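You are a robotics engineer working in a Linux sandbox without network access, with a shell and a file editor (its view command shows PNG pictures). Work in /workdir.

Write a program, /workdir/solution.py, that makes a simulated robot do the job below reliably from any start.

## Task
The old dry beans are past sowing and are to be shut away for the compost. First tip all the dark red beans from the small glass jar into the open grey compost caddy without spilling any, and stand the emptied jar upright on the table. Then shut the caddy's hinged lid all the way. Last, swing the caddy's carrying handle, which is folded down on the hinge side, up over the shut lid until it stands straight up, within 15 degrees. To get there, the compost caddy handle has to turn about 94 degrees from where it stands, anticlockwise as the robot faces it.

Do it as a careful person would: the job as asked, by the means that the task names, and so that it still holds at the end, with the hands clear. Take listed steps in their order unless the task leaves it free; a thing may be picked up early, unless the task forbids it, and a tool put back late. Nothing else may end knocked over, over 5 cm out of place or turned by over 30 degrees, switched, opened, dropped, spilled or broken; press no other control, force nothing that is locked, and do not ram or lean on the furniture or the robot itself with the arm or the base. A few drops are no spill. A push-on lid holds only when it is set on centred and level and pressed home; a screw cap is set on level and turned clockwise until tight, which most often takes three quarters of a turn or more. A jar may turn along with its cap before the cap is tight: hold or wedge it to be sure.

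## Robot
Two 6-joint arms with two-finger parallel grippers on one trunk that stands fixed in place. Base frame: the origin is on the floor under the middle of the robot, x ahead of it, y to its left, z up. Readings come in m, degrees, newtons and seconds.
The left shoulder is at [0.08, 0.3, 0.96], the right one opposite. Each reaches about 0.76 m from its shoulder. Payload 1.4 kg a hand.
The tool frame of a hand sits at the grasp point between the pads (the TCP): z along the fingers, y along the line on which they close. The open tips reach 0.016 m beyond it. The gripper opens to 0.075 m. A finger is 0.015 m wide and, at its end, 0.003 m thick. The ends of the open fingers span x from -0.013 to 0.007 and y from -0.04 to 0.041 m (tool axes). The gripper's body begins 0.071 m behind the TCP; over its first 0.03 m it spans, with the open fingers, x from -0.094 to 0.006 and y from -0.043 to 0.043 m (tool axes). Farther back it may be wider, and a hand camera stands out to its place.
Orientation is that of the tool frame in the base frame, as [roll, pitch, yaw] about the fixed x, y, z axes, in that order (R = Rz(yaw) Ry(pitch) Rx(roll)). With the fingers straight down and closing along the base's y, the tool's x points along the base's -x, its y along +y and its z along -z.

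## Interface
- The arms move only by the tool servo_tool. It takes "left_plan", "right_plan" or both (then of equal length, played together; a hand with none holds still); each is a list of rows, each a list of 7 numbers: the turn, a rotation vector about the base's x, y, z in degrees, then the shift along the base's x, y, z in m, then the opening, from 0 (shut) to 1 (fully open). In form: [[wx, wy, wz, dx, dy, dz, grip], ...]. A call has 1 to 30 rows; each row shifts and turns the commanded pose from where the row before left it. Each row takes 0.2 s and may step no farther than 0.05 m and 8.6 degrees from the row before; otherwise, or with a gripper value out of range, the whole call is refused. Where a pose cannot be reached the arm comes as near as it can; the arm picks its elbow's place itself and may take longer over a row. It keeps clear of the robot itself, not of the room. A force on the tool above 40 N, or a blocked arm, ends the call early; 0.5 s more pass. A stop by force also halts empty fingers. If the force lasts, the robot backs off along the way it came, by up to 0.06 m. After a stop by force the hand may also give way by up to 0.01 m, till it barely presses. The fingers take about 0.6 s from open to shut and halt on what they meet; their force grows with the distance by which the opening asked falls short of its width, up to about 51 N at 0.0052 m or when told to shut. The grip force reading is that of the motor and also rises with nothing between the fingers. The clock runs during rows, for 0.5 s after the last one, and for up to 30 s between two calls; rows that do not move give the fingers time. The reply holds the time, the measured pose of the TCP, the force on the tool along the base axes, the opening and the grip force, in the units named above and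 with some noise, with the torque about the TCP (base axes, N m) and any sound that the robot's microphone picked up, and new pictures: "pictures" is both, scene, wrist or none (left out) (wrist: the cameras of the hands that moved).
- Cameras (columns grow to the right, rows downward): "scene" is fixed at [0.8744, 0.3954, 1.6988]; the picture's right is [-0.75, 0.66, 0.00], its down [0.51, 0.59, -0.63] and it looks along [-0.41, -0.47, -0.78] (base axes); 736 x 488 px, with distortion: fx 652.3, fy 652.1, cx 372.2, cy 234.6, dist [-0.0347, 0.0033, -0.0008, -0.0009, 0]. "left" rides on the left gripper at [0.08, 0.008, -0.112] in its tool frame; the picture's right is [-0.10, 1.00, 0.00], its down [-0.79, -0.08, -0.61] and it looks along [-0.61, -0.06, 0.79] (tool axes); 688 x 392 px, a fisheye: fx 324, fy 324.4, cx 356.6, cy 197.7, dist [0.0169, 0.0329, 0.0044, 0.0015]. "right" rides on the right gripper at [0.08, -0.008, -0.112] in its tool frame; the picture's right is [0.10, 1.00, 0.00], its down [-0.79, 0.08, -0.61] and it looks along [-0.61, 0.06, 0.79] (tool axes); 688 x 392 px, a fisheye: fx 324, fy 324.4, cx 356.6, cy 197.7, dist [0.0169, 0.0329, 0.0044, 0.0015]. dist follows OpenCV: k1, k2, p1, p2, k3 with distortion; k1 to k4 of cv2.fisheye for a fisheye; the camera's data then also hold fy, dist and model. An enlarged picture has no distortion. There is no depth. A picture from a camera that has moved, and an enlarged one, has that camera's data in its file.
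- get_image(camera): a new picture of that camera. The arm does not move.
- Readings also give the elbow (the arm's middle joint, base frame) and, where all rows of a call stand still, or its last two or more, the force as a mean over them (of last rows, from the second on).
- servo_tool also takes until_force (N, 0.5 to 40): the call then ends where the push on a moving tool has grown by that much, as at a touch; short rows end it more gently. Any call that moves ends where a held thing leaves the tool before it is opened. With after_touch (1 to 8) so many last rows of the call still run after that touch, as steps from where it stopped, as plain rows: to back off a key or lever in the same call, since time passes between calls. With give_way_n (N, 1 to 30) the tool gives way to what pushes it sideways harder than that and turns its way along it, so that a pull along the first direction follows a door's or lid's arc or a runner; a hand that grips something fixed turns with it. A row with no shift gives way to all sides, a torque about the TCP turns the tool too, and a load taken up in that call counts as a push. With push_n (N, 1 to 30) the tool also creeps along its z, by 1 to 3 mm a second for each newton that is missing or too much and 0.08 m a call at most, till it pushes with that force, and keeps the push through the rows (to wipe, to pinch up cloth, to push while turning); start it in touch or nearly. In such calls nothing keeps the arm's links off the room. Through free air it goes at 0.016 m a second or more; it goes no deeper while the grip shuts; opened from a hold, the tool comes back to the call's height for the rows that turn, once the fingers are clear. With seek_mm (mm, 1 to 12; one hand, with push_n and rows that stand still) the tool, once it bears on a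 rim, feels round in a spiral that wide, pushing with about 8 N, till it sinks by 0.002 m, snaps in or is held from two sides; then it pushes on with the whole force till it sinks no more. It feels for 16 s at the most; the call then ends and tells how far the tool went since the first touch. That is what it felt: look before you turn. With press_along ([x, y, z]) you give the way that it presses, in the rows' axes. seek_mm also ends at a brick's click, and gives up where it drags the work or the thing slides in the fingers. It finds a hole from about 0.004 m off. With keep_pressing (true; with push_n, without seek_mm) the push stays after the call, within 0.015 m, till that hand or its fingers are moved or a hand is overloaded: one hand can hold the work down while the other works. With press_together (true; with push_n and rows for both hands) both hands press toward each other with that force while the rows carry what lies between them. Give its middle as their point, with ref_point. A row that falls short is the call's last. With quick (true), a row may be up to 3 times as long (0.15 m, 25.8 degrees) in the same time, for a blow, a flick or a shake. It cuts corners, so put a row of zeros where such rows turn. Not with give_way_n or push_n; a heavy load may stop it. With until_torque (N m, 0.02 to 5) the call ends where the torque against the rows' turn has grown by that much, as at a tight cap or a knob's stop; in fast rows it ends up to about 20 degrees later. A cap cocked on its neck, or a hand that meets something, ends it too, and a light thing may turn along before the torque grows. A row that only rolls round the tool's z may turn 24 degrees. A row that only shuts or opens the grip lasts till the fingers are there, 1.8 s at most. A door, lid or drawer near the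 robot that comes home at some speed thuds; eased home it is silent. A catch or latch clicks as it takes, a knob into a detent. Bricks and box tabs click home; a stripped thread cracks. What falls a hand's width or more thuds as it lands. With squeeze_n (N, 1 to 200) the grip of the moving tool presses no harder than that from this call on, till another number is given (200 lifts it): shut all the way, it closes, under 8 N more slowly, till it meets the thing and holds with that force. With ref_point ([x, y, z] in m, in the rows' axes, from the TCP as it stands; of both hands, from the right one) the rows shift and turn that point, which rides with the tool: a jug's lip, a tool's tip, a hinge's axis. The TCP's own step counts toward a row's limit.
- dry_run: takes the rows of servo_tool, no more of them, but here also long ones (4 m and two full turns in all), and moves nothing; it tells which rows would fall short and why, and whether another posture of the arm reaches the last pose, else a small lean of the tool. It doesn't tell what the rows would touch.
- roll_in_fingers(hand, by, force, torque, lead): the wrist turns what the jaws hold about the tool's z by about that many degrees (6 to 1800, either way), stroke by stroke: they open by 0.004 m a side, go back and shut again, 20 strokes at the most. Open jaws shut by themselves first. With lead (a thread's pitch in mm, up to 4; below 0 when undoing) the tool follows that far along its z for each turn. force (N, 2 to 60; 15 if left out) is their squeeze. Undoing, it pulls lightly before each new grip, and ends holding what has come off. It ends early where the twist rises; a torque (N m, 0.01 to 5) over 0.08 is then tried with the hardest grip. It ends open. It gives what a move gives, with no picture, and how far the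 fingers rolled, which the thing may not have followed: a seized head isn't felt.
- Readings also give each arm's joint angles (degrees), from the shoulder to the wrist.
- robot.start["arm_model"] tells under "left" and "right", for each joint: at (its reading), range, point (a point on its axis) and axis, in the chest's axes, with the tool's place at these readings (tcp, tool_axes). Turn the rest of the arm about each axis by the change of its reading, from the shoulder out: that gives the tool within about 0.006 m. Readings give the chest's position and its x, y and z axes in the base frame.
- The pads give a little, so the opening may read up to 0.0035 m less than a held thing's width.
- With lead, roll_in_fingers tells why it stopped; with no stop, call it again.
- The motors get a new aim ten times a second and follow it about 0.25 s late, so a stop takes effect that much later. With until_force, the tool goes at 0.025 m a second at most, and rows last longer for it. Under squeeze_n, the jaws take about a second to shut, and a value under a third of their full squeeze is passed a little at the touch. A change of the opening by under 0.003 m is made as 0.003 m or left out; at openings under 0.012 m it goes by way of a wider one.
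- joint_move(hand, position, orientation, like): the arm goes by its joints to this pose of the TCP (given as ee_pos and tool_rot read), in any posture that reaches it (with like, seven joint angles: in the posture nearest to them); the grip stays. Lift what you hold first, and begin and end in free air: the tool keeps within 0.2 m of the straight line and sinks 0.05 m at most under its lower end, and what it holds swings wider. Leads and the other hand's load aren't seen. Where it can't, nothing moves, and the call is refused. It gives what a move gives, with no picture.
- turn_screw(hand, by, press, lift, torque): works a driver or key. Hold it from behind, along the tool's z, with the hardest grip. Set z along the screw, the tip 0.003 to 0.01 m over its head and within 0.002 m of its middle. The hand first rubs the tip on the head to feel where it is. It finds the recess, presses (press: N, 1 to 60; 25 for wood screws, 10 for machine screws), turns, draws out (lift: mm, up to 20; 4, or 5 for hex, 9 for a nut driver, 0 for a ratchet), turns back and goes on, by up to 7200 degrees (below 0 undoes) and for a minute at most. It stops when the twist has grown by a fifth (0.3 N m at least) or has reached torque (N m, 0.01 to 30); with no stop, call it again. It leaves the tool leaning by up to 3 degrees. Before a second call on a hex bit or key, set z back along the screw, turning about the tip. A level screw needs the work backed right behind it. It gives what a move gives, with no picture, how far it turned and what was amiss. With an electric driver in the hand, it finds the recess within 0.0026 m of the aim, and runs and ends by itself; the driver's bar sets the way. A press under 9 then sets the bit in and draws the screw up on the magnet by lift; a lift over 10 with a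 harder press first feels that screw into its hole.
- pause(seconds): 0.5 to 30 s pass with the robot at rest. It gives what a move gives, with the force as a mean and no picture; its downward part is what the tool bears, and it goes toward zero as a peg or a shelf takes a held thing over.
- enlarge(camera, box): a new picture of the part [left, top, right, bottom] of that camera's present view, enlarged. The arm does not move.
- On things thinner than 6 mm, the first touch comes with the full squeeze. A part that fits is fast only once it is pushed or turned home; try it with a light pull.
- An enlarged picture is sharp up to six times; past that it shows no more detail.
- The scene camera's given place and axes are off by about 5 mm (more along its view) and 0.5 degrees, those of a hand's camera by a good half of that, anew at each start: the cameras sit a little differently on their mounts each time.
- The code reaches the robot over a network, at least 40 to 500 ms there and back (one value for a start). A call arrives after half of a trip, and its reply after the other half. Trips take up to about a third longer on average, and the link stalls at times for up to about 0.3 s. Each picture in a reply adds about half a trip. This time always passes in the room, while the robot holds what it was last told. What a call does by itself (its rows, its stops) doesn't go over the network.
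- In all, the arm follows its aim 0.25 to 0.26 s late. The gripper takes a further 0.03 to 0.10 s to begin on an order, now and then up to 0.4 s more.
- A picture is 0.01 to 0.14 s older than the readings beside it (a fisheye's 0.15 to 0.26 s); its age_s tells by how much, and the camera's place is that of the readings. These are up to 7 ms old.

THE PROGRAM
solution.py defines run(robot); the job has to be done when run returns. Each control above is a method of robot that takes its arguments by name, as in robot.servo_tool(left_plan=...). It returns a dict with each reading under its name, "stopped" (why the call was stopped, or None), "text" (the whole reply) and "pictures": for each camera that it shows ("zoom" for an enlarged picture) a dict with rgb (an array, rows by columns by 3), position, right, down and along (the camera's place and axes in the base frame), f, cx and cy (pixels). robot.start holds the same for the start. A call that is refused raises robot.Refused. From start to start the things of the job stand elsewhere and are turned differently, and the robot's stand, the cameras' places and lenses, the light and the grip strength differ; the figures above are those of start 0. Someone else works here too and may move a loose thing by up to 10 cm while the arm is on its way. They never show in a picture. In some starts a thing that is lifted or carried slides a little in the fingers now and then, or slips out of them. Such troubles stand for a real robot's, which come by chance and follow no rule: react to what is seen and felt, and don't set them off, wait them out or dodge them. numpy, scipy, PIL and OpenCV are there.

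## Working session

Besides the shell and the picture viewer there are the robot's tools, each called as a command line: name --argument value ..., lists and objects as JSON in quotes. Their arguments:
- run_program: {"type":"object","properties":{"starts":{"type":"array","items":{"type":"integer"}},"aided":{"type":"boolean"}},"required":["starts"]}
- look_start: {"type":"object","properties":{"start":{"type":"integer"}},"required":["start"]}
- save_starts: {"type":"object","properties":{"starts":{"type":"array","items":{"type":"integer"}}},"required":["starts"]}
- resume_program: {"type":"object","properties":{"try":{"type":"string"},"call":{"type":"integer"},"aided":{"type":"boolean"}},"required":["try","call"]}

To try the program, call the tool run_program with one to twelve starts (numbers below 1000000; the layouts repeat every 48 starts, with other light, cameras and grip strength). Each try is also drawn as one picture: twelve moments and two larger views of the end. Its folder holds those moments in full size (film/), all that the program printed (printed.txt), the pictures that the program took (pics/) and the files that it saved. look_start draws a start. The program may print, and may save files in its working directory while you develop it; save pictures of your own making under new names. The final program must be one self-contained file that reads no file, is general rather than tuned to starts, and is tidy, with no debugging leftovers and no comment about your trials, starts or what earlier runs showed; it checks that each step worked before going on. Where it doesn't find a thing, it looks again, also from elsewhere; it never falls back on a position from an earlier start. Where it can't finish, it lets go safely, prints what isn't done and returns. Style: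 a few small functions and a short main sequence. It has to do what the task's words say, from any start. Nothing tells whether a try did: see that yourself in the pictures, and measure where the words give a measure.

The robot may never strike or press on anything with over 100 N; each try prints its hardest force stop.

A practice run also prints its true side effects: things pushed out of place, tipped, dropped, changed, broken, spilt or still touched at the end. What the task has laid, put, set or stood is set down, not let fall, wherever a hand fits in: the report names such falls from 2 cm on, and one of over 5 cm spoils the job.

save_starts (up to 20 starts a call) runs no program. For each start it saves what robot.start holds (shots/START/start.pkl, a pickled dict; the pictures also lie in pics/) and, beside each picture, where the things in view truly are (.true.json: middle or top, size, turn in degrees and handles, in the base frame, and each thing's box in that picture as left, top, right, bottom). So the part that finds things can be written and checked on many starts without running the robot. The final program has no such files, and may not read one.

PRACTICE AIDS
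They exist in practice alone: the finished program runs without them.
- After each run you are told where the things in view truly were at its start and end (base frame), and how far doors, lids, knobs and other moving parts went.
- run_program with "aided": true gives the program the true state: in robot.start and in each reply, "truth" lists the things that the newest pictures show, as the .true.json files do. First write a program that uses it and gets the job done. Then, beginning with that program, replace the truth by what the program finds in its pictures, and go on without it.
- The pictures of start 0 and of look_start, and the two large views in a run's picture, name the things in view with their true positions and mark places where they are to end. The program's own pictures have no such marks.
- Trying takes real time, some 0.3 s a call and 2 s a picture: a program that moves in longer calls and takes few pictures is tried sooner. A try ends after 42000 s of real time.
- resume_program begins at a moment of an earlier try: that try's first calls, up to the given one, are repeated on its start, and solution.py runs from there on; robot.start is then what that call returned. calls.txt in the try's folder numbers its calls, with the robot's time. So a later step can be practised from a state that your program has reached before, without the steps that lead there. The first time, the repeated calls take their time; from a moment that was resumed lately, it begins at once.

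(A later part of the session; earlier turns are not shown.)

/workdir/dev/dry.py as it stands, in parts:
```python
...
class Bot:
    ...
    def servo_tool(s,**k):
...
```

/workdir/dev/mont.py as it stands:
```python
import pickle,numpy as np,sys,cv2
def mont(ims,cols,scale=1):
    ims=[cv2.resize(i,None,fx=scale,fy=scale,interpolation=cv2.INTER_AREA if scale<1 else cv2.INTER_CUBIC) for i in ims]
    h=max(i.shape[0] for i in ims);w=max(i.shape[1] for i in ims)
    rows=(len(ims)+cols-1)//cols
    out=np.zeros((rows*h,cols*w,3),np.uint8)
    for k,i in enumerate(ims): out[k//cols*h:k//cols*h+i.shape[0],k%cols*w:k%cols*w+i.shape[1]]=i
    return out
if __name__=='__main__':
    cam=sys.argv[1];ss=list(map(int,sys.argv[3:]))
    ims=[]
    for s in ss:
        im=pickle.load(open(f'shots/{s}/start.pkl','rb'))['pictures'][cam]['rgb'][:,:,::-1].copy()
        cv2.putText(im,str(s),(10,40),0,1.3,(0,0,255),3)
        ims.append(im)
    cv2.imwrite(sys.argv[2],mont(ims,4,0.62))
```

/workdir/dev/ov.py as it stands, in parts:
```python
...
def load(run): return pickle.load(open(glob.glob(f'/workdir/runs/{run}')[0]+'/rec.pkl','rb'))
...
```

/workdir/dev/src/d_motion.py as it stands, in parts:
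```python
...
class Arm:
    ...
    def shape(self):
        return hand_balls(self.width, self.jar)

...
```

View /tmp/speck2.png

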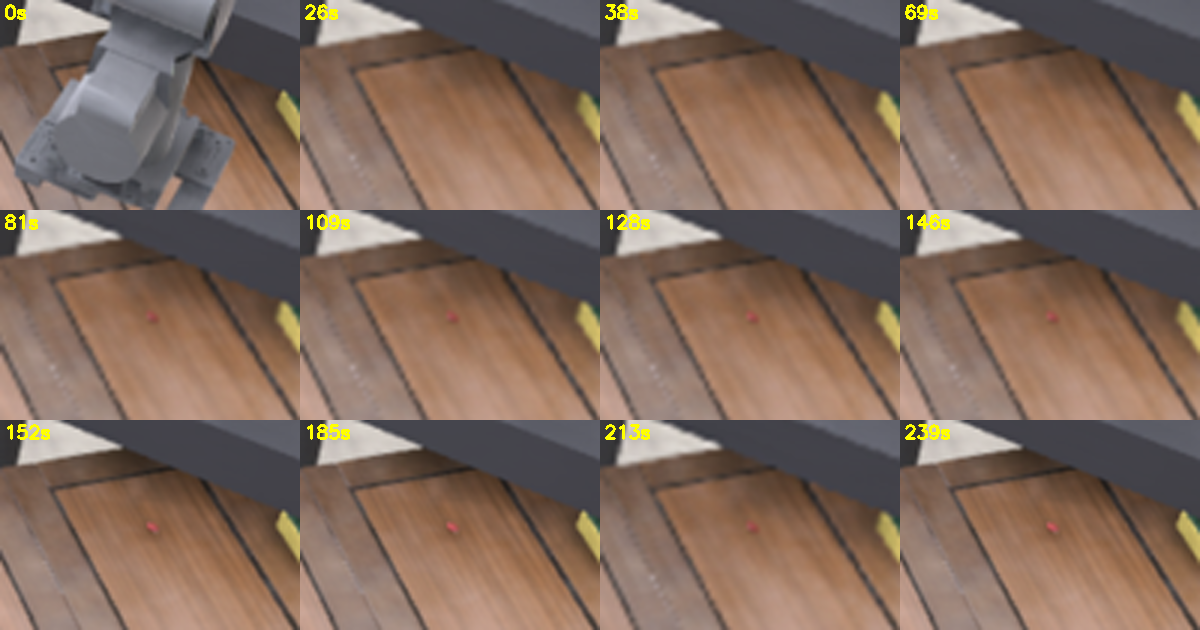

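View /workdir/runs/045_start1112/film.png

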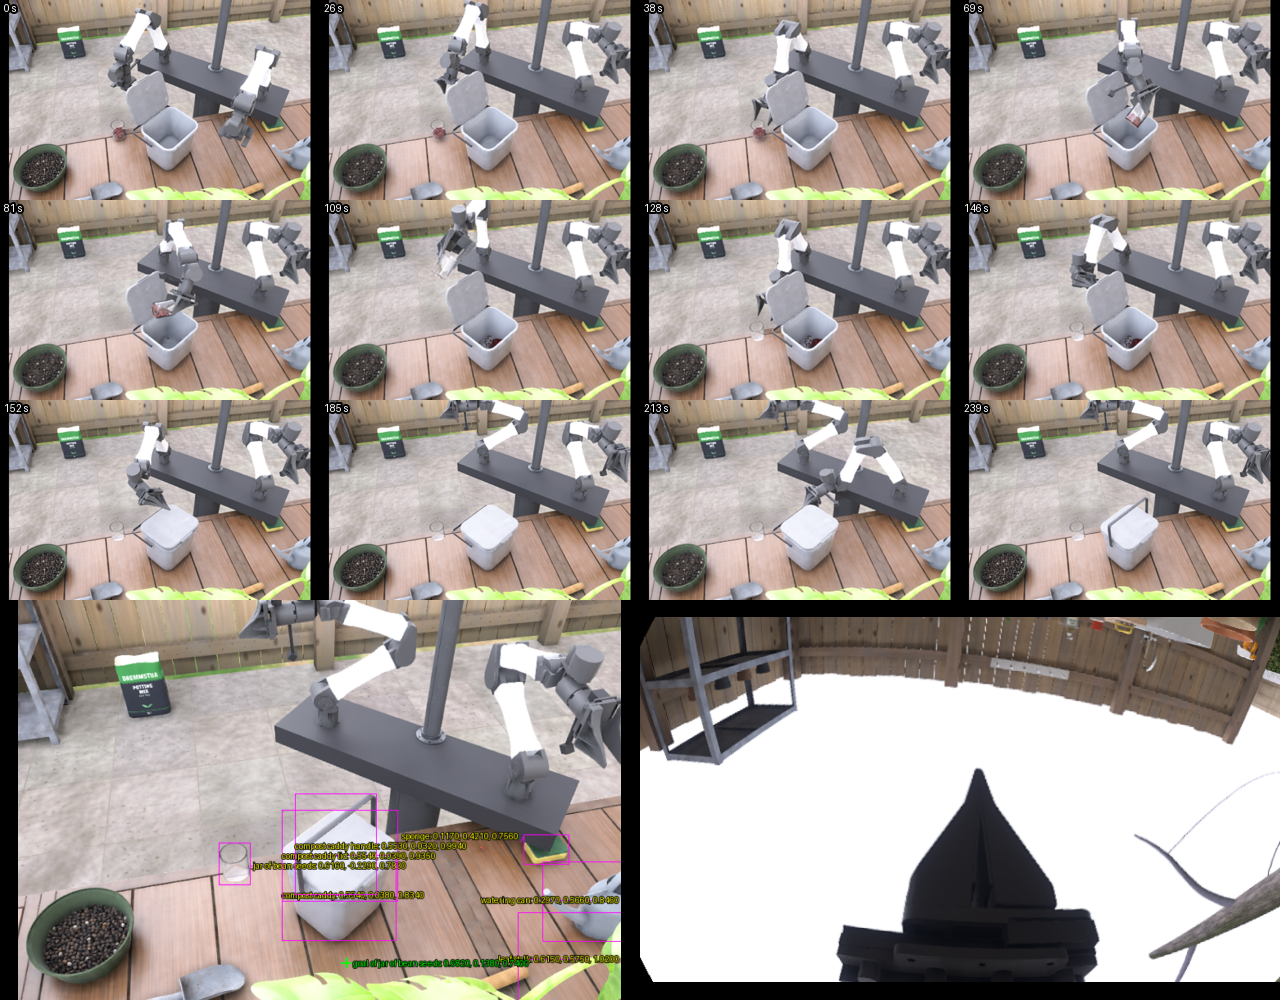

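```bash
cd /workdir; cat > dev/stray.py <<'EOF'
"""small red spots that are in the late scene pictures of a try but not in the early ones: stray.py 045 043"""
import sys,glob,cv2,numpy as np
def red(im):
    b,g,r=cv2.split(cv2.GaussianBlur(im.astype(np.float32),(0,0),.8)); t=np.log((r+10)/(g+10))+np.log((b+10)/(g+10))*.7
    return t
tiles=[]; n=0
for d in sorted(sum((glob.glob(f'/workdir/runs/{a}_start*') for a in sys.argv[1:]),[]),key=lambda d:(d[14:17],int(d.split('start')[-1]))):
    fs=sorted(glob.glob(d+'/pics/*_scene.png'))
    if len(fs)<8: continue
    n+=1; early=[cv2.imread(f) for f in fs[:3]]; late=[cv2.imread(f) for f in fs[-7:]]
    def peak(im):
        t=red(im); return t-cv2.medianBlur(np.clip(t*100+128,0,255).astype(np.uint8),13).astype(np.float32)/100+1.28
    E=np.max([cv2.dilate(peak(i),np.ones((3,3))) for i in early],0); L=np.sort([peak(i) for i in late],0)[-3]
    D=L-np.maximum(E,0); k,lab,st,c=cv2.connectedComponentsWithStats((D>.075).astype(np.uint8))
    for i in range(1,k):
        v=D[lab==i].max()
        if st[i,4]<3 or v<.1: continue
        x,y=map(int,c[i]); pad=lambda im:cv2.copyMakeBorder(im,20,20,20,20,cv2.BORDER_CONSTANT)[y:y+40,x:x+40]
        j=int(np.argmax([peak(im)[y,x] for im in late]))
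        t=cv2.resize(np.hstack([pad(early[1]),pad(late[j])]),None,fx=2.4,fy=2.4,interpolation=cv2.INTER_CUBIC)
        cv2.putText(t,d[14:].replace('_start',' ')+' %.2f'%v,(2,11),0,.42,(0,255,255),1); tiles.append(t); print(d[14:],x,y,st[i,4],'%.2f'%v)
print(n,'tries',len(tiles),'spots')
if tiles:
    tiles+=[tiles[0]*0]*(-len(tiles)%7)
    cv2.imwrite('/tmp/stray.png',np.vstack([np.hstack(tiles[i:i+7]) for i in range(0,len(tiles),7)]))
EOF
OMP_NUM_THREADS=1 python dev/stray.py 032 033 034 035 036 037 038 039 040 041 042 043 045 | tail -90
```

```text
032_start136 246 396 19 0.33
032_start136 240 400 13 0.23
032_start136 229 402 23 0.29
032_start136 248 400 3 0.15
032_start136 255 403 27 0.16
032_start136 255 417 13 0.14
032_start136 242 424 21 0.14
032_start159 414 153 15 0.15
032_start159 390 162 90 0.31
032_start159 375 158 22 0.25
032_start164 469 168 6 0.11
034_start1042 178 274 5 0.19
034_start1042 167 280 5 0.12
036_start164 394 356 26 0.19
036_start164 367 358 45 0.34
036_start164 384 362 90 0.36
036_start164 407 363 21 0.22
036_start164 373 372 55 0.28
036_start164 357 374 52 0.18
036_start164 344 378 20 0.13
036_start164 332 383 64 0.17
036_start178 192 387 4 0.12
038_start289 331 257 10 0.17
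038_start293 213 93 11 0.11
040_start301 5 200 4 0.13
040_start309 66 114 25 0.13
041_start313 379 82 5 0.14
042_start334 348 144 14 0.10
043_start1109 432 270 28 0.19
043_start1109 444 276 13 0.27
045_start1109 477 192 17 0.16
045_start1112 565 301 33 0.33
045_start1118 136 67 9 0.10
045_start1119 346 63 8 0.13
045_start1119 500 145 5 0.14
114 tries 35 spots
```

View /tmp/stray.png

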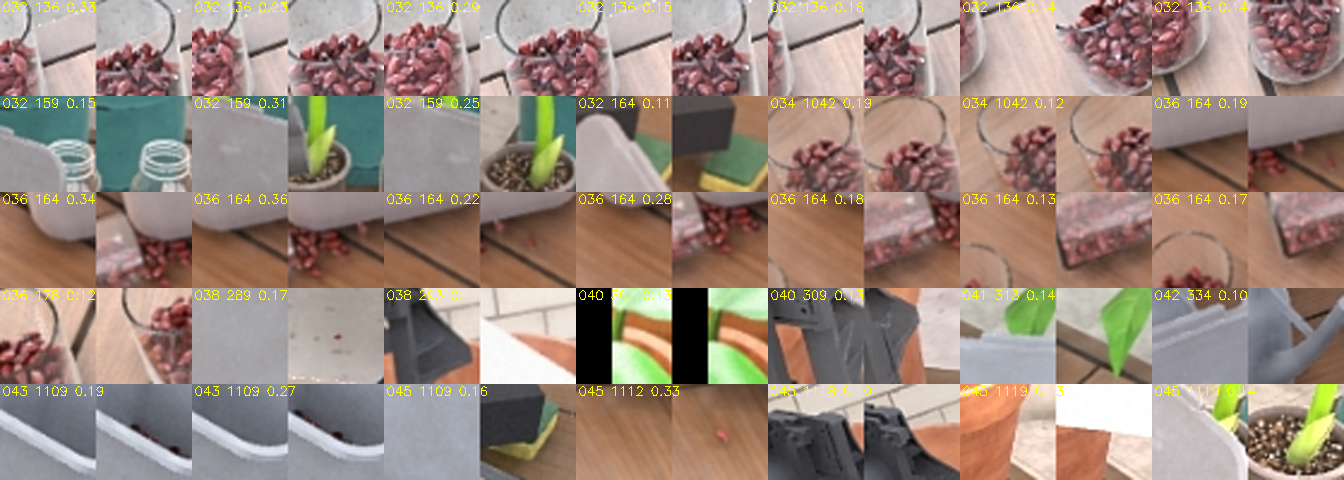

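```bash
cd /workdir; grep -n "plan_pour\|lined_up\|held\|sight_caddy\|settle\|!" runs/038_start289/log.txt | sed -n 1,40p | cut -c1-200; python - <<'EOF'
import pickle
R=pickle.load(open('/workdir/runs/038_start289/rec.pkl','rb'))
print(R[0]['truth']['jar of bean seeds']); print([ (r['n'],r['camera']) for r in R][:30])
print(list(R[-1]['truth']))
EOF
cat dev/ov.py dev/pj.py; ls dev
```

```text
15: 34.6    settle [ 1 -2  6] -> [-1 -1  0] 1 [ 0.1  0.6 -0.1 -0.1  0.   0. ]
18: 36.9    settle [-1 -1  2] -> [-1 -1  2] 0 [ 0.1  0.6 -0.1 -0.1  0.   0. ]
20: 39.0    settle [ 0 -1  2] -> [ 0 -1  2] 0 [ 0.1  0.6 -0.1 -0.1  0.   0. ]
22: 40.3    settle [-1  0  1] -> [-1  0  1] 0 [ 0.1  0.6 -0.1 -0.1  0.   0. ]
26: 47.1    settle [ 0 -1 -9] -> [ 0  0 -2] 1 [ 0.  -0.8  0.2  0.2  0.   0. ]
27: 48.7    held jar err [10  2 23] tilt 1 0 w 0.0655
28: 48.7 held: pitch 27 h 64 d 6 1.12
29: 48.7 plan_pour 10.2 to 140 side [-75. -72. -61. -82. -73.] gap 40
31: 79.7    settle [-1 -3  9] -> [-1 -1  2] 1 [ 0.1  0.8 -0.1 -0.3  0.   0.1]
32: 79.7    held jar err [ 3  0 16] tilt 66 64 w 0.0648
34: 79.7    held jar err [ 3  0 16] tilt 66 64 w 0.0648
35: 79.7 held: pitch 24 h 64 d 5 1.06
36: 79.7 sight_caddy 30 turn [ 1. -2.  1.] 0.78
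37: 79.7    lined_up [ 3 -3 15] err [ 6  5 15 -1]
38: 84.7    settle [-4  1 -2] -> [-4  1 -2] 0 [ 0.1  0.8 -0.1 -0.3  0.   0.1]
39: 95.3    settle [  1   1 -15] -> [-1  1 -3] 2 [ 0.  -0.6 -0.7 -0.6 -0.2  0.1]
40:112.0    settle [-3 -4 20] -> [-3 -4 20] 0 [ 0.  -0.6 -0.7 -0.6 -0.2  0.1]
43:134.0    held jar err [14  4 17] tilt 1 11 w 0.0629
44:134.0 held: pitch 36 h 59 d 15 0.81
46:138.6    settle [-3 -2 -4] -> [0 0 0] 2 [ 0.1  0.5 -0.2 -0.5  0.   0. ]
70:192.8    ! 73 ['heard: click']
79:216.8 sight_caddy 82 turn [ 2. -2.  3.] 0.85
80:216.8    lined_up [ 0 -5 14] err [ 6  0 14 -3]
82:221.2 sight_caddy 84 turn [-1. -0.  0.] 0.90
83:221.2    lined_up [ -7 -14  13] err [-1 -8 13 -3]
84:224.0    settle [-2  0  4] -> [ 0 -1  1] 1 [-0.2  0.5 -0.3  0.2  0.2 -0.1]
85:224.0 sight_caddy 87 turn [-0.  1.  0.] 0.88
86:224.0    lined_up [ -4 -13  12] err [ 2 -8 12 -3]
88:241.5    settle [ 1 -5  4] -> [ 0 -1  2] 1 [ 0.2  0.5 -0.3  0.2  0.4  0.1]
{'name': 'jar of bean seeds', 'centre': [0.732, -0.159, 0.783], 'size': [0.068, 0.066, 0.085], 'yaw': 53.0, 'tilt': 0, 'foot_top_z': [0.74, 0.825]}
[(0, 'scene'), (5, 'scene'), (8, 'scene'), (9, 'right'), (13, 'right'), (15, 'right'), (17, 'right'), (21, 'right'), (25, 'right'), (29, 'scene'), (30, 'right'), (44, 'right'), (56, 'right'), (57, 'scene'), (58, 'scene'), (61, 'scene'), (63, 'scene'), (64, 'scene'), (70, 'scene'), (77, 'scene'), (81, 'scene'), (82, 'right'), (84, 'right'), (87, 'right'), (90, 'right'), (94, 'scene'), (95, 'scene'), (101, 'scene'), (102, 'scene')]
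['jar of bean seeds', 'compost caddy', 'patio table', 'compost caddy lid', 'compost caddy handle', 'garden trowel', 'sponge', 'watering can', 'leaf stalk', 'elephant ear plant', 'grey clay pot', 'soil scoop', 'green mixing tub']
import sys,pickle,glob; sys.path.insert(0,'/workdir/dev')
from main import *
from mont import mont
np.set_printoptions(precision=1,suppress=True,linewidth=200)
def load(run): return pickle.load(open(glob.glob(f'/workdir/runs/{run}')[0]+'/rec.pkl','rb'))
def mk(r): return View(r['picture'],r['blockers'])
def tcad(r):
    c,l=r['truth']['compost caddy'],r['truth']['compost caddy lid']; d=np.array(l['pivot'][:2])-c['centre'][:2]; return standing(*c['centre'][:2],np.arctan2(d[1],d[0]))
def draw(v,sets,k=1.0,edges=True,text=''):
    im=v.picture['rgb'][:,:,::-1].copy()
    if edges: im[v.edges.min(2)==0]=(0,170,0)
    im=cv2.resize(im,None,fx=k,fy=k,interpolation=cv2.INTER_CUBIC)
    for (pose,d),col in zip(sets,[(0,0,255),(255,80,0),(0,255,255)]):
        for u,w in zip(*v.project(place(pose,d[:,0]))): cv2.circle(im,(int((u+.5)*k),int((w+.5)*k)),1,col,-1)
    cv2.putText(im,text,(5,22),0,.7,(0,255,255),2); return im
if __name__=='__main__':
    ims=[]
    for run in sys.argv[1:]:
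      for r in load(run):
        if r['step']=='raise_handle' and r['camera']!='scene' and r['fits']:
            v=mk(r); g,f,sc=r['fits'][0]; t=tcad(r)
            ims.append(draw(v,[(f,caddy_dashes(v,f,0,r['handle'],.005)),(t,caddy_dashes(v,t,0,rad(r['truth']['compost caddy handle']['now']),.01))],.95,text='%s %d %.2f'%(run,r['n'],sc)))
    cv2.imwrite('v.png',mont(ims[:12],3))
from ov import *
import json
from PIL import Image
def pic(run,name):
    d=glob.glob(f'/workdir/runs/{run}')[0]+'/pics/'+name; j=json.load(open(d+'.json')); return j,np.array(Image.open(d+'.png').convert('RGB'))
P.pkl
__pycache__
a.txt
a0.txt
a1.txt
b.txt
build.py
cl.py
core.py
cs.py
cs2.py
cs3.py
d1.py
dry.py
e1.py
e10.py
e11.py
e12.py
e13.py
e14.py
e2.py
e20.py
e21.py
e22.py
e23.py
e24.py
e25.py
e26.py
e3.py
e30.py
e4.py
e5.py
e6.py
e7.py
e8.py
e9.py
ed.py
ends.py
f1.py
g1.py
g10.py
g11.py
g12.py
g13.npy
g13.py
g14.pkl
g14.py
g15.py
g16.py
g17.npy
g17.py
g18.py
g19.py
g2.py
g20.py
g21.py
g22.py
g23.py
g24.py
g25.py
g26.py
g27.py
g27_0.pkl
g27_1.pkl
g28.py
g3.py
g4.py
g5.py
g6.py
g7.py
g8.py
g9.py
hs.pkl
hv.py
hv2.py
hv3.py
hv4.py
hv5.py
hv6.py
hv7.py
jars.pkl
jd.py
jd2.py
jd3.py
jd4.py
jt.py
k1.py
k2.pkl
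k2.py
k3.py
k4.py
k5.py
k6.py
kin.py
l1.py
layouts.pkl
ld.py
ld2.py
lib.py
m.py
m0.png
m1.png
main.py
main_024.py
main_026.py
main_028.py
mont.py
motion.py
o.txt
o0.txt
o1.txt
o2.txt
ov.py
p1.py
p2.py
p3.py
pd.py
pg.py
pj.py
r1.py
r2.py
r3.py
r4.py
r5.py
r6.py
r7.py
r8.py
sd.py
skip.txt
sm.py
src
src_020
src_024
src_026
src_028
src_029
src_032
src_033
src_036
src_038
src_040
src_041
src_042
src_045
stray.py
stub.py
t2.py
t3.py
t4.py
t5.py
t6.py
t7.py
t8.py
tab.py
tr.py
tweak.py
v.png
v1.py
v2.png
v2.py
v3.py
v4.py
vv.py
w1.npy
w1.py
w2.py
wrap.py
x1.py
x2.py
x3.py
```

```bash
cd /workdir; python - <<'EOF'
import cv2,glob,numpy as np
d='runs/045_start1112/'
a=cv2.imread(d+'pics/038_right.png'); s=cv2.imread(d+'pics/037_scene.png'); print(s.shape)
f=sorted(glob.glob(d+'film/*.png'))
c=lambda n:cv2.resize(cv2.imread(n)[130:350,220:440],(520,520),interpolation=cv2.INTER_CUBIC)
top=np.hstack([c(f[3]),c(f[4])]); a=cv2.resize(a,(1040,int(1040*a.shape[0]/a.shape[1])),interpolation=cv2.INTER_CUBIC)
cv2.imwrite('/tmp/p1112.png',np.vstack([top,a]))
EOF
```

```text
(488, 736, 3)
```

View /tmp/p1112.png

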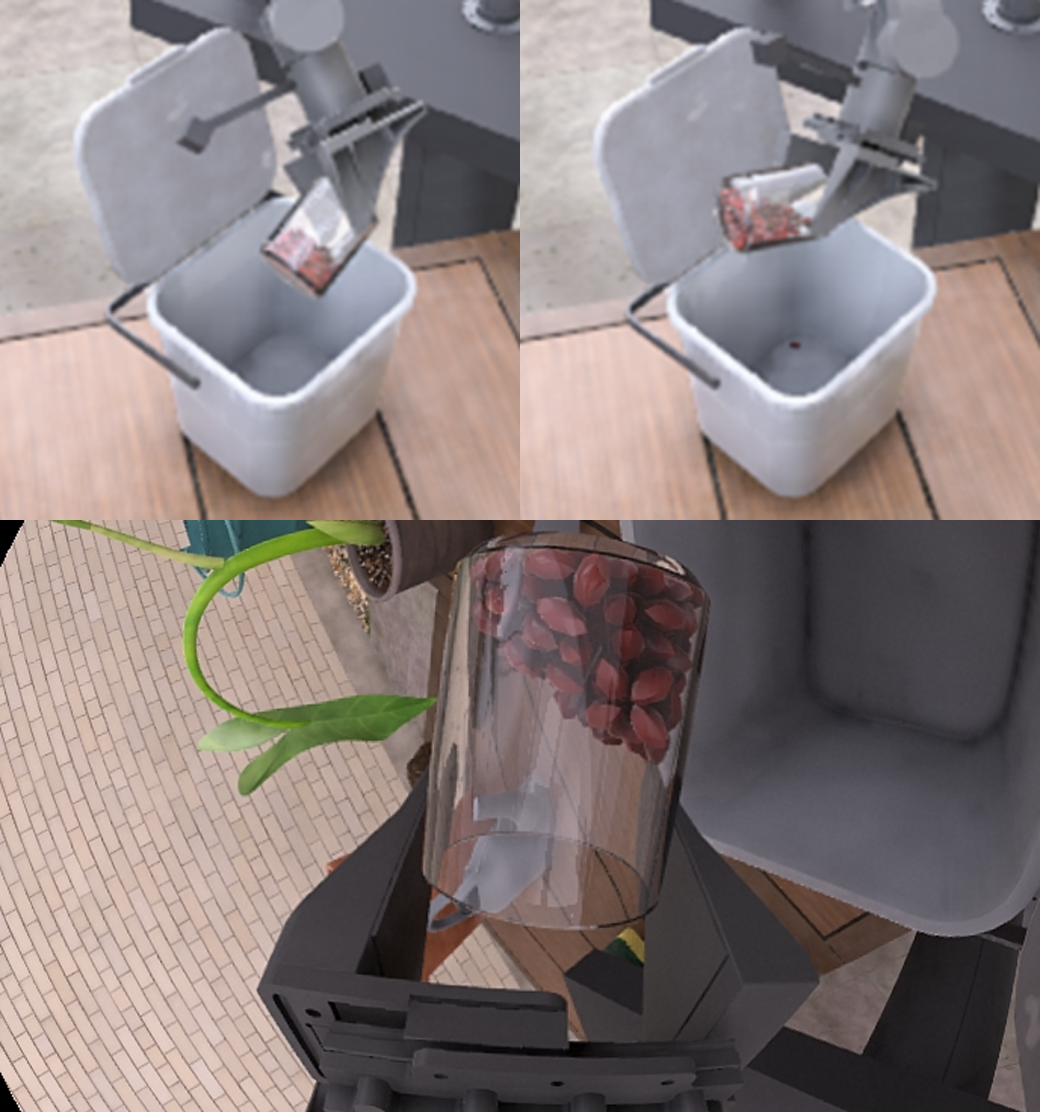

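```bash
cd /workdir; cat > solution.py <<'EOF'
def run(robot):
    print(robot.start["right_ee_pos"], robot.start["right_tool_rot"], robot.start["text"][-200:])
    robot.get_image(camera="right")
    robot.enlarge(camera="scene", box=[300, 170, 600, 370])
EOF
```

```text
(no output)
```

resume_program --try "045_start1112" --call 30 --aided true

```text
start 1112: the program ran to its end; ended at 76 s after 2 calls; force stops 0; side effects: seed jar tipped; seed jar is still touched; picture: runs/046_start1112/film.png
truly, at the start (base frame, m): jar of bean seeds middle [0.604, -0.233, 0.783], turned -80.0 degrees; compost caddy middle [0.554, 0.038, 0.834], turned 169.0 degrees; patio table top [0.682, 0.138, 0.74], turned -45.0 degrees; compost caddy lid middle [0.528, -0.09, 1.019], turned to 108.0 degrees (shut 0.0, open 108.0); compost caddy handle middle [0.535, -0.054, 0.893], turned to -94.0 degrees (shut -94.0, open 94.0); garden trowel middle [0.612, 0.393, 0.755], turned -37.0 degrees; watering can middle [0.297, 0.566, 0.846], turned 135.0 degrees; sponge middle [0.117, 0.421, 0.756]; leaf stalk middle [0.615, 0.575, 1.02], turned to -0.0 degrees (shut 0.0, open 60.0); elephant ear plant middle [0.743, 0.488, 0.898], turned -45.0 degrees; grey clay pot middle [0.742, 0.488, 0.812], turned -45.0 degrees
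truly, at the end (base frame, m): jar of bean seeds middle [0.576, 0.038, 1.024], turned 69.0 degrees; compost caddy middle [0.554, 0.038, 0.834], turned 169.0 degrees; patio table top [0.682, 0.138, 0.74], turned -45.0 degrees; compost caddy lid middle [0.528, -0.09, 1.019], turned to 108.0 degrees (shut 0.0, open 108.0); compost caddy handle middle [0.535, -0.054, 0.893], turned to -94.0 degrees (shut -94.0, open 94.0); watering can middle [0.297, 0.566, 0.846], turned 135.0 degrees; sponge middle [0.117, 0.421, 0.756]; leaf stalk middle [0.615, 0.575, 1.02], turned to -0.0 degrees (shut 0.0, open 60.0)
truly, parts that move: compost caddy lid turns from 0 (shut) to 108 (open) degrees: 108 at the start, 108 to 108 on the way, 108 at the end; compost caddy handle turns from -94 (shut) to 94 (open) degrees: -94 at the start, -94 to -94 on the way, -94 at the end; leaf stalk turns from 0 (shut) to 60 (open) degrees: -0 at the start, -0 to -0 on the way, -0 at the end
[0.5545, 0.0452, 1.0215] [-142.1, -10.3, -31.5] ht_elbow: [0.2089, -0.186, 1.164]
right joints allow a turn about the tool's z of: [40.0, 0.0]
chest position: [0.0001, -0.0002, 0.9598]
chest axes: [[1.0, 0.0, 0.0], [0.0, 1.0, 0.0], [0.0, 0.0, 1.0]]
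```

resume_program --try "045_start1112" --call 31 --aided true

```text
start 1112: the program ran to its end; ended at 81 s after 2 calls; force stops 0; side effects: seed jar tipped; spilled 1 ml, and the words allow no drop; seed jar is still touched; picture: runs/047_start1112/film.png
truly, at the start (base frame, m): jar of bean seeds middle [0.604, -0.233, 0.783], turned -80.0 degrees; compost caddy middle [0.554, 0.038, 0.834], turned 169.0 degrees; patio table top [0.682, 0.138, 0.74], turned -45.0 degrees; compost caddy lid middle [0.528, -0.09, 1.019], turned to 108.0 degrees (shut 0.0, open 108.0); compost caddy handle middle [0.535, -0.054, 0.893], turned to -94.0 degrees (shut -94.0, open 94.0); garden trowel middle [0.612, 0.393, 0.755], turned -37.0 degrees; watering can middle [0.297, 0.566, 0.846], turned 135.0 degrees; sponge middle [0.117, 0.421, 0.756]; leaf stalk middle [0.615, 0.575, 1.02], turned to -0.0 degrees (shut 0.0, open 60.0); elephant ear plant middle [0.743, 0.488, 0.898], turned -45.0 degrees; grey clay pot middle [0.742, 0.488, 0.812], turned -45.0 degrees
truly, at the end (base frame, m): jar of bean seeds middle [0.575, 0.018, 1.047], turned 61.0 degrees; compost caddy middle [0.554, 0.038, 0.834], turned 169.0 degrees; patio table top [0.682, 0.138, 0.74], turned -45.0 degrees; compost caddy lid middle [0.528, -0.09, 1.019], turned to 108.0 degrees (shut 0.0, open 108.0); compost caddy handle middle [0.535, -0.054, 0.893], turned to -94.0 degrees (shut -94.0, open 94.0); watering can middle [0.297, 0.566, 0.846], turned 135.0 degrees; sponge middle [0.117, 0.421, 0.756]; leaf stalk middle [0.615, 0.575, 1.02], turned to -0.0 degrees (shut 0.0, open 60.0)
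truly, parts that move: compost caddy lid turns from 0 (shut) to 108 (open) degrees: 108 at the start, 108 to 108 on the way, 108 at the end; compost caddy handle turns from -94 (shut) to 94 (open) degrees: -94 at the start, -94 to -94 on the way, -94 at the end; leaf stalk turns from 0 (shut) to 60 (open) degrees: -0 at the start, -0 to -0 on the way, -0 at the end
[0.5587, 0.0276, 1.0341] [-146.9, -31.6, -43.3] ht_elbow: [0.2009, -0.167, 1.159]
right joints allow a turn about the tool's z of: [40.0, 0.0]
chest position: [0.0001, -0.0002, 0.9598]
chest axes: [[1.0, 0.0, 0.0], [0.0, 1.0, 0.0], [0.0, 0.0, 1.0]]
```

```bash
cd /workdir; cp dev/main.py solution.py; ls -d runs/04[6-9]*; ls runs/04[67]*/pics
```

```text
runs/046_start1112
runs/047_start1112
runs/046_start1112/pics:
042_right.json
042_right.png
043_zoom.json
043_zoom.png

runs/047_start1112/pics:
044_right.json
044_right.png
045_zoom.json
045_zoom.png
```

```bash
cd /workdir; python - <<'EOF'
import cv2,glob,numpy as np
rows=[]
for r in ('046','047'):
    a=cv2.imread(glob.glob(f'runs/{r}_start1112/pics/*right.png')[0]); z=cv2.imread(glob.glob(f'runs/{r}_start1112/pics/*zoom.png')[0])
    h=480; rows.append(np.hstack([cv2.resize(i,(int(i.shape[1]*h/i.shape[0]),h),interpolation=cv2.INTER_CUBIC) for i in (a,z)]))
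cv2.imwrite('/tmp/p2.png',np.vstack(rows))
EOF
```

```text
(no output)
```

View /tmp/p2.png

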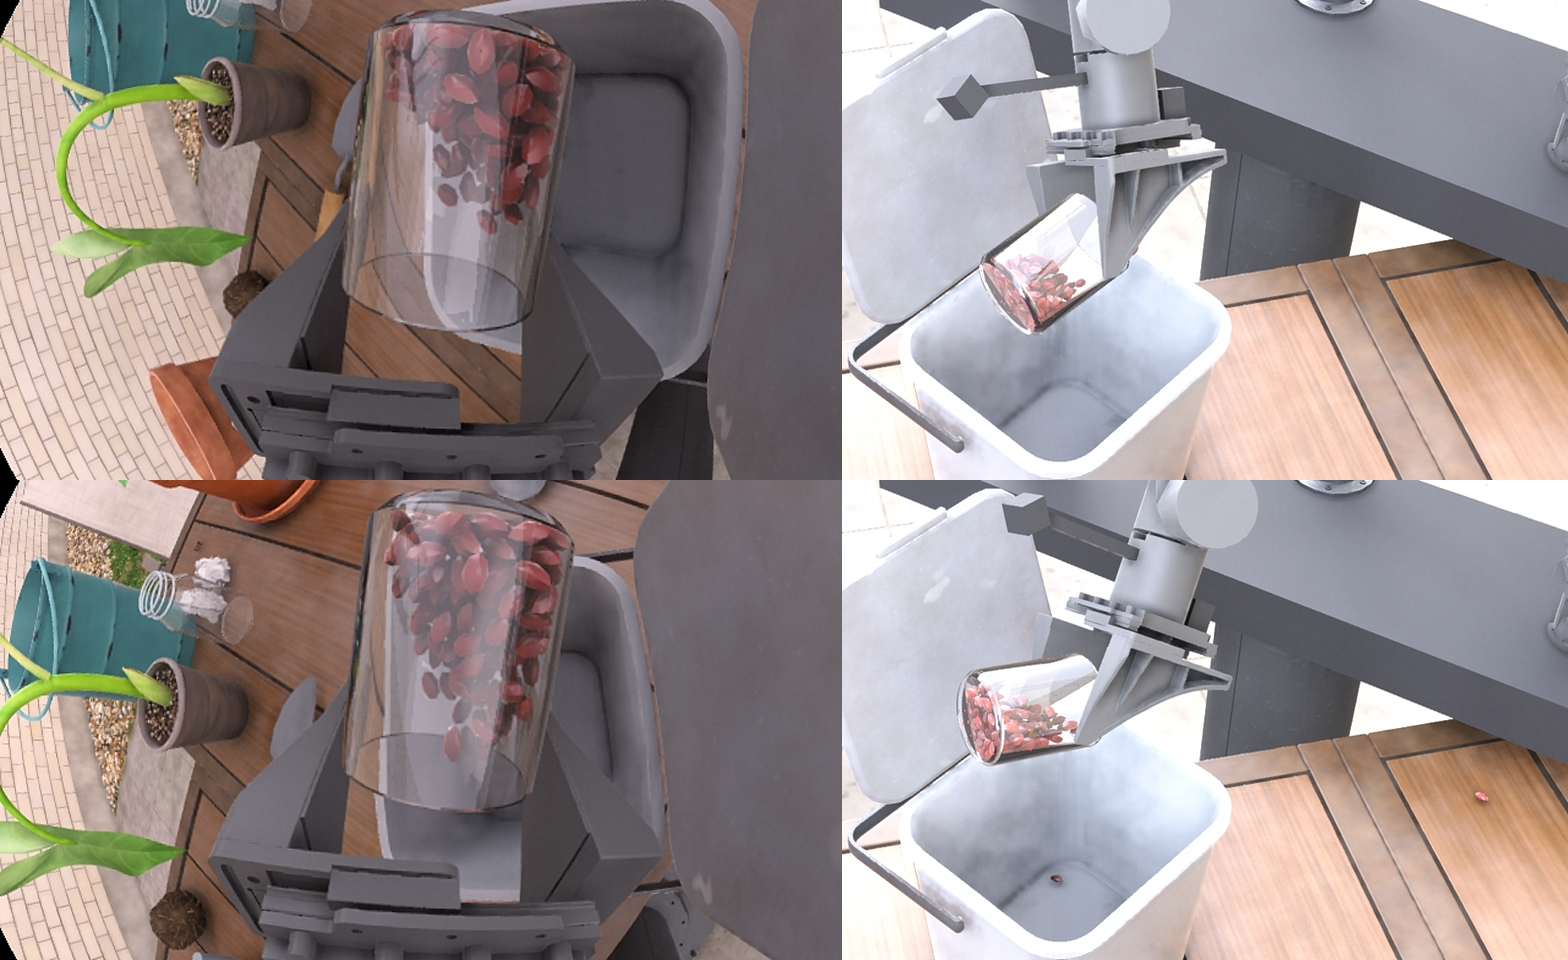

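```bash
cd /workdir/dev; cat g28.py | head -50; python - <<'EOF'
import pickle
L=pickle.load(open('layouts.pkl','rb')); print(type(L),len(L)); print(L[0] if not isinstance(L,dict) else next(iter(L.items())))
EOF
grep -h "plan_pour" ../runs/04[012]_start*/log.txt | cut -c7-80 | sort -k2 -n | awk 'NR%2==0'; grep -l "spill" ../runs/*/printed.txt | head
```

```text
from g27 import *
m=[]
for i,(run,k,r) in enumerate(data()):
    if i%2!=int(sys.argv[1]) or r['truth']['compost caddy lid']['now']<100: continue
    v=mk(r); t=tcad(r); b,sb=fit_caddy(v,t@turn(UP,np.pi),LID_OPEN,HANDLE_DOWN); a,_=fit_caddy(v,t,LID_OPEN,HANDLE_DOWN)
    m.append((k,lid_evidence(v,b@turn(UP,np.pi)),lid_evidence(v,b),lid_evidence(v,a),lid_evidence(v,a@turn(UP,np.pi)),sb))
m=np.array(m); np.set_printoptions(precision=1)
for k in (0,1,2):
    x=m[m[:,0]==k]; y=x[x[:,5]>.35]; print(k,len(x),len(y),'from flipped fit: true ev',np.sort(y[:,1])[:4],'margin',np.sort(y[:,1]-y[:,2])[:4],'| from true fit: flip ev',np.sort(x[:,4])[-3:],'margin',np.sort(x[:,3]-x[:,4])[:3])
v.blockers=[(np.array([v.eye+.1*v.axes[2]],np.float32),np.array([.09],np.float32))]; print('all hidden',lid_evidence(v,a),lid_is_down(v,a))
<class 'dict'> 48
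(0, {'jar': array([ 0.759, -0.207]), 'caddy': array([ 0.521     ,  0.096     , -1.53588974]), 'q': {'left': array([-0.00349066,  0.46600291,  1.62839219,  1.04719755,  0.00698132,
        0.00698132]), 'right': array([ 0.00523599,  0.46774824,  1.62839219,  1.04196156,  0.00698132,
       -0.00349066])}, 'things': {'jar of bean seeds': {'name': 'jar of bean seeds', 'centre': [0.759, -0.207, 0.783], 'size': [0.068, 0.066, 0.085], 'yaw': -17.0, 'tilt': 0, 'foot_top_z': [0.74, 0.825], 'box': [156, 290, 209, 351]}, 'compost caddy': {'name': 'compost caddy', 'centre': [0.521, 0.096, 0.834], 'size': [0.216, 0.19, 0.188], 'yaw': -178.0, 'tilt': 0, 'foot_top_z': [0.74, 0.928], 'box': [327, 256, 512, 449]}, 'patio table': {'name': 'patio table', 'top': [0.647, 0.173, 0.74], 'size': [2.08, 0.69], 'yaw': -45.0}, 'compost caddy lid': {'name': 'compost caddy lid', 'centre': [0.525, -0.035, 1.019], 'handles': [[0.526, -0.064, 1.115]], 'moves': 'turns', 'axis': [1.0, 0.03, 0.0], 'pivot': [0.524, 0.001, 0.929], 'now': 108.0, 'shut_open': [0.0, 108.0], 'box': [278, 146, 425, 316]}, 'compost caddy handle': {'name': 'compost caddy handle', 'centre': [0.524, 0.002, 0.893], 'handles': [[0.525, -0.031, 0.891]], 'moves': 'turns', 'axis': [-1.0, -0.03, 0.0], 'pivot': [0.521, 0.096, 0.9], 'now': -94.0, 'shut_open': [-94.0, 94.0], 'box': [300, 245, 438, 393]}, 'garden trowel': {'name': 'garden trowel', 'centre': [0.577, 0.428, 0.755], 'size': [0.29, 0.07, 0.03], 'yaw': -37.0, 'tilt': 0, 'foot_top_z': [0.74, 0.77]}, 'watering can': {'name': 'watering can', 'centre': [0.262, 0.601, 0.846], 'size': [0.321, 0.104, 0.211], 'yaw': 135.0, 'tilt': 0, 'foot_top_z': [0.74, 0.951], 'handles': [[0.212, 0.651, 0.942]]}, 'sponge': {'name': 'sponge', 'centre': [0.081, 0.456, 0.756], 'corners': [[0.134, 0.446, 0.743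], [0.071, 0.509, 0.743], [0.028, 0.467, 0.743], [0.092, 0.403, 0.769]], 'top_z': 0.772, 'box': [737, 379, 761, 411]}, 'leaf stalk': {'name': 'leaf stalk', 'centre': [0.579, 0.61, 1.02], 'moves': 'turns', 'axis': [0.71, 0.71, 0.0], 'pivot': [0.719, 0.512, 1.026], 'now': -0.0, 'shut_open': [0.0, 60.0]}, 'elephant ear plant': {'name': 'elephant ear plant', 'centre': [0.707, 0.523, 0.898], 'size': [0.116, 0.114, 0.302], 'yaw': -45.0, 'tilt': 0, 'foot_top_z': [0.747, 1.049]}, 'grey clay pot': {'name': 'grey clay pot', 'centre': [0.707, 0.524, 0.812], 'size': [0.131, 0.131, 0.144], 'yaw': -45.0, 'tilt': 0, 'foot_top_z': [0.74, 0.884]}}})
plan_pour 0.4 to 137 side [42. 33. 27. 19. 16.] gap 47
plan_pour 0.4 to 139 side [-37. -24. -18.  -9.  -3.] gap 48
plan_pour 0.4 to 139 side [34. 21. 13.  6.  1.] gap 50
plan_pour 0.8 to 138 side [27. 27. 29. 32. 28.] gap 44
plan_pour 0.9 to 136 side [-35. -32. -31. -31. -27.] gap 43
plan_pour 0.9 to 138 side [29. 29. 30. 32. 29.] gap 44
plan_pour 0.9 to 139 side [-51. -41. -35. -20. -13.] gap 38
plan_pour 1.0 to 137 side [-42. -37. -36. -36. -34.] gap 41
plan_pour 1.0 to 139 side [-21. -17.  -3.   2.   2.] gap 39
plan_pour 1.1 to 132 side [-65. -59. -41. -34. -38.] gap 43
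plan_pour 1.2 to 129 side [57. 52. 44. 39. 40.] gap 45
plan_pour 1.3 to 132 side [-34. -34. -35. -32. -28.] gap 43
plan_pour 1.4 to 128 side [-65. -57. -39. -36. -39.] gap 42
plan_pour 1.5 to 128 side [51. 43. 35. 35. 37.] gap 40
plan_pour 2.5 to 124 side [-74. -73. -57. -43. -46.] gap 40
plan_pour 2.9 to 122 side [-62. -57. -48. -48. -48.] gap 39
plan_pour 3.5 to 122 side [-79. -79. -65. -46. -53.] gap 34
plan_pour 4.3 to 122 side [67. 65. 57. 53. 55.] gap 37
plan_pour 4.6 to 122 side [76. 72. 63. 55. 50.] gap 32
```

```bash
cd /workdir; cat > solution.py <<'EOF'
import numpy as np
from scipy.spatial.transform import Rotation as R
def run(robot):
    box=[360, 200, 480, 280]
    robot.enlarge(camera="scene", box=box)
    robot.pause(seconds=1)
    robot.enlarge(camera="scene", box=box)
    robot.enlarge(camera="right", box=[330, 150, 560, 340])
    a=R.from_euler("xyz",[-142.1,-10.3,-31.5],degrees=True); b=R.from_euler("xyz",[-146.9,-31.6,-43.3],degrees=True)
    r=np.r_[(b*a.inv()).as_rotvec(degrees=True),0.0042,-0.0176,0.0126]/24
    for k in range(3):
        robot.servo_tool(right_plan=[[*map(float,r),0]]*8)
        robot.enlarge(camera="scene", box=[330, 190, 600, 370])
EOF
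```

```text
(no output)
```

resume_program --try "045_start1112" --call 30

```text
start 1112: the program ran to its end; ended at 86 s after 10 calls; force stops 0; side effects: seed jar tipped; spilled 1 ml, and the words allow no drop; seed jar is still touched; picture: runs/048_start1112/film.png
truly, at the start (base frame, m): jar of bean seeds middle [0.604, -0.233, 0.783], turned -80.0 degrees; compost caddy middle [0.554, 0.038, 0.834], turned 169.0 degrees; patio table top [0.682, 0.138, 0.74], turned -45.0 degrees; compost caddy lid middle [0.528, -0.09, 1.019], turned to 108.0 degrees (shut 0.0, open 108.0); compost caddy handle middle [0.535, -0.054, 0.893], turned to -94.0 degrees (shut -94.0, open 94.0); garden trowel middle [0.612, 0.393, 0.755], turned -37.0 degrees; watering can middle [0.297, 0.566, 0.846], turned 135.0 degrees; sponge middle [0.117, 0.421, 0.756]; leaf stalk middle [0.615, 0.575, 1.02], turned to -0.0 degrees (shut 0.0, open 60.0); elephant ear plant middle [0.743, 0.488, 0.898], turned -45.0 degrees; grey clay pot middle [0.742, 0.488, 0.812], turned -45.0 degrees
truly, at the end (base frame, m): jar of bean seeds middle [0.577, 0.021, 1.054], turned 63.0 degrees; compost caddy middle [0.554, 0.038, 0.834], turned 169.0 degrees; patio table top [0.682, 0.138, 0.74], turned -45.0 degrees; compost caddy lid middle [0.528, -0.09, 1.019], turned to 108.0 degrees (shut 0.0, open 108.0); compost caddy handle middle [0.535, -0.054, 0.893], turned to -94.0 degrees (shut -94.0, open 94.0); watering can middle [0.297, 0.566, 0.846], turned 135.0 degrees; sponge middle [0.117, 0.421, 0.756]; leaf stalk middle [0.615, 0.575, 1.02], turned to -0.0 degrees (shut 0.0, open 60.0)
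truly, parts that move: compost caddy lid turns from 0 (shut) to 108 (open) degrees: 108 at the start, 108 to 108 on the way, 108 at the end; compost caddy handle turns from -94 (shut) to 94 (open) degrees: -94 at the start, -94 to -94 on the way, -94 at the end; leaf stalk turns from 0 (shut) to 60 (open) degrees: -0 at the start, -0 to -0 on the way, -0 at the end
```

```bash
cd /workdir; cp dev/main.py solution.py; python - <<'EOF'
import cv2,glob,numpy as np
ims=[cv2.resize(cv2.imread(f),(600,400),interpolation=cv2.INTER_AREA) for f in sorted(glob.glob('runs/048_start1112/pics/*zoom.png'))]
print(len(ims)); cv2.imwrite('/tmp/p3.png',np.vstack([np.hstack(ims[:3]),np.hstack(ims[3:6])]))
EOF
```

```text
6
```

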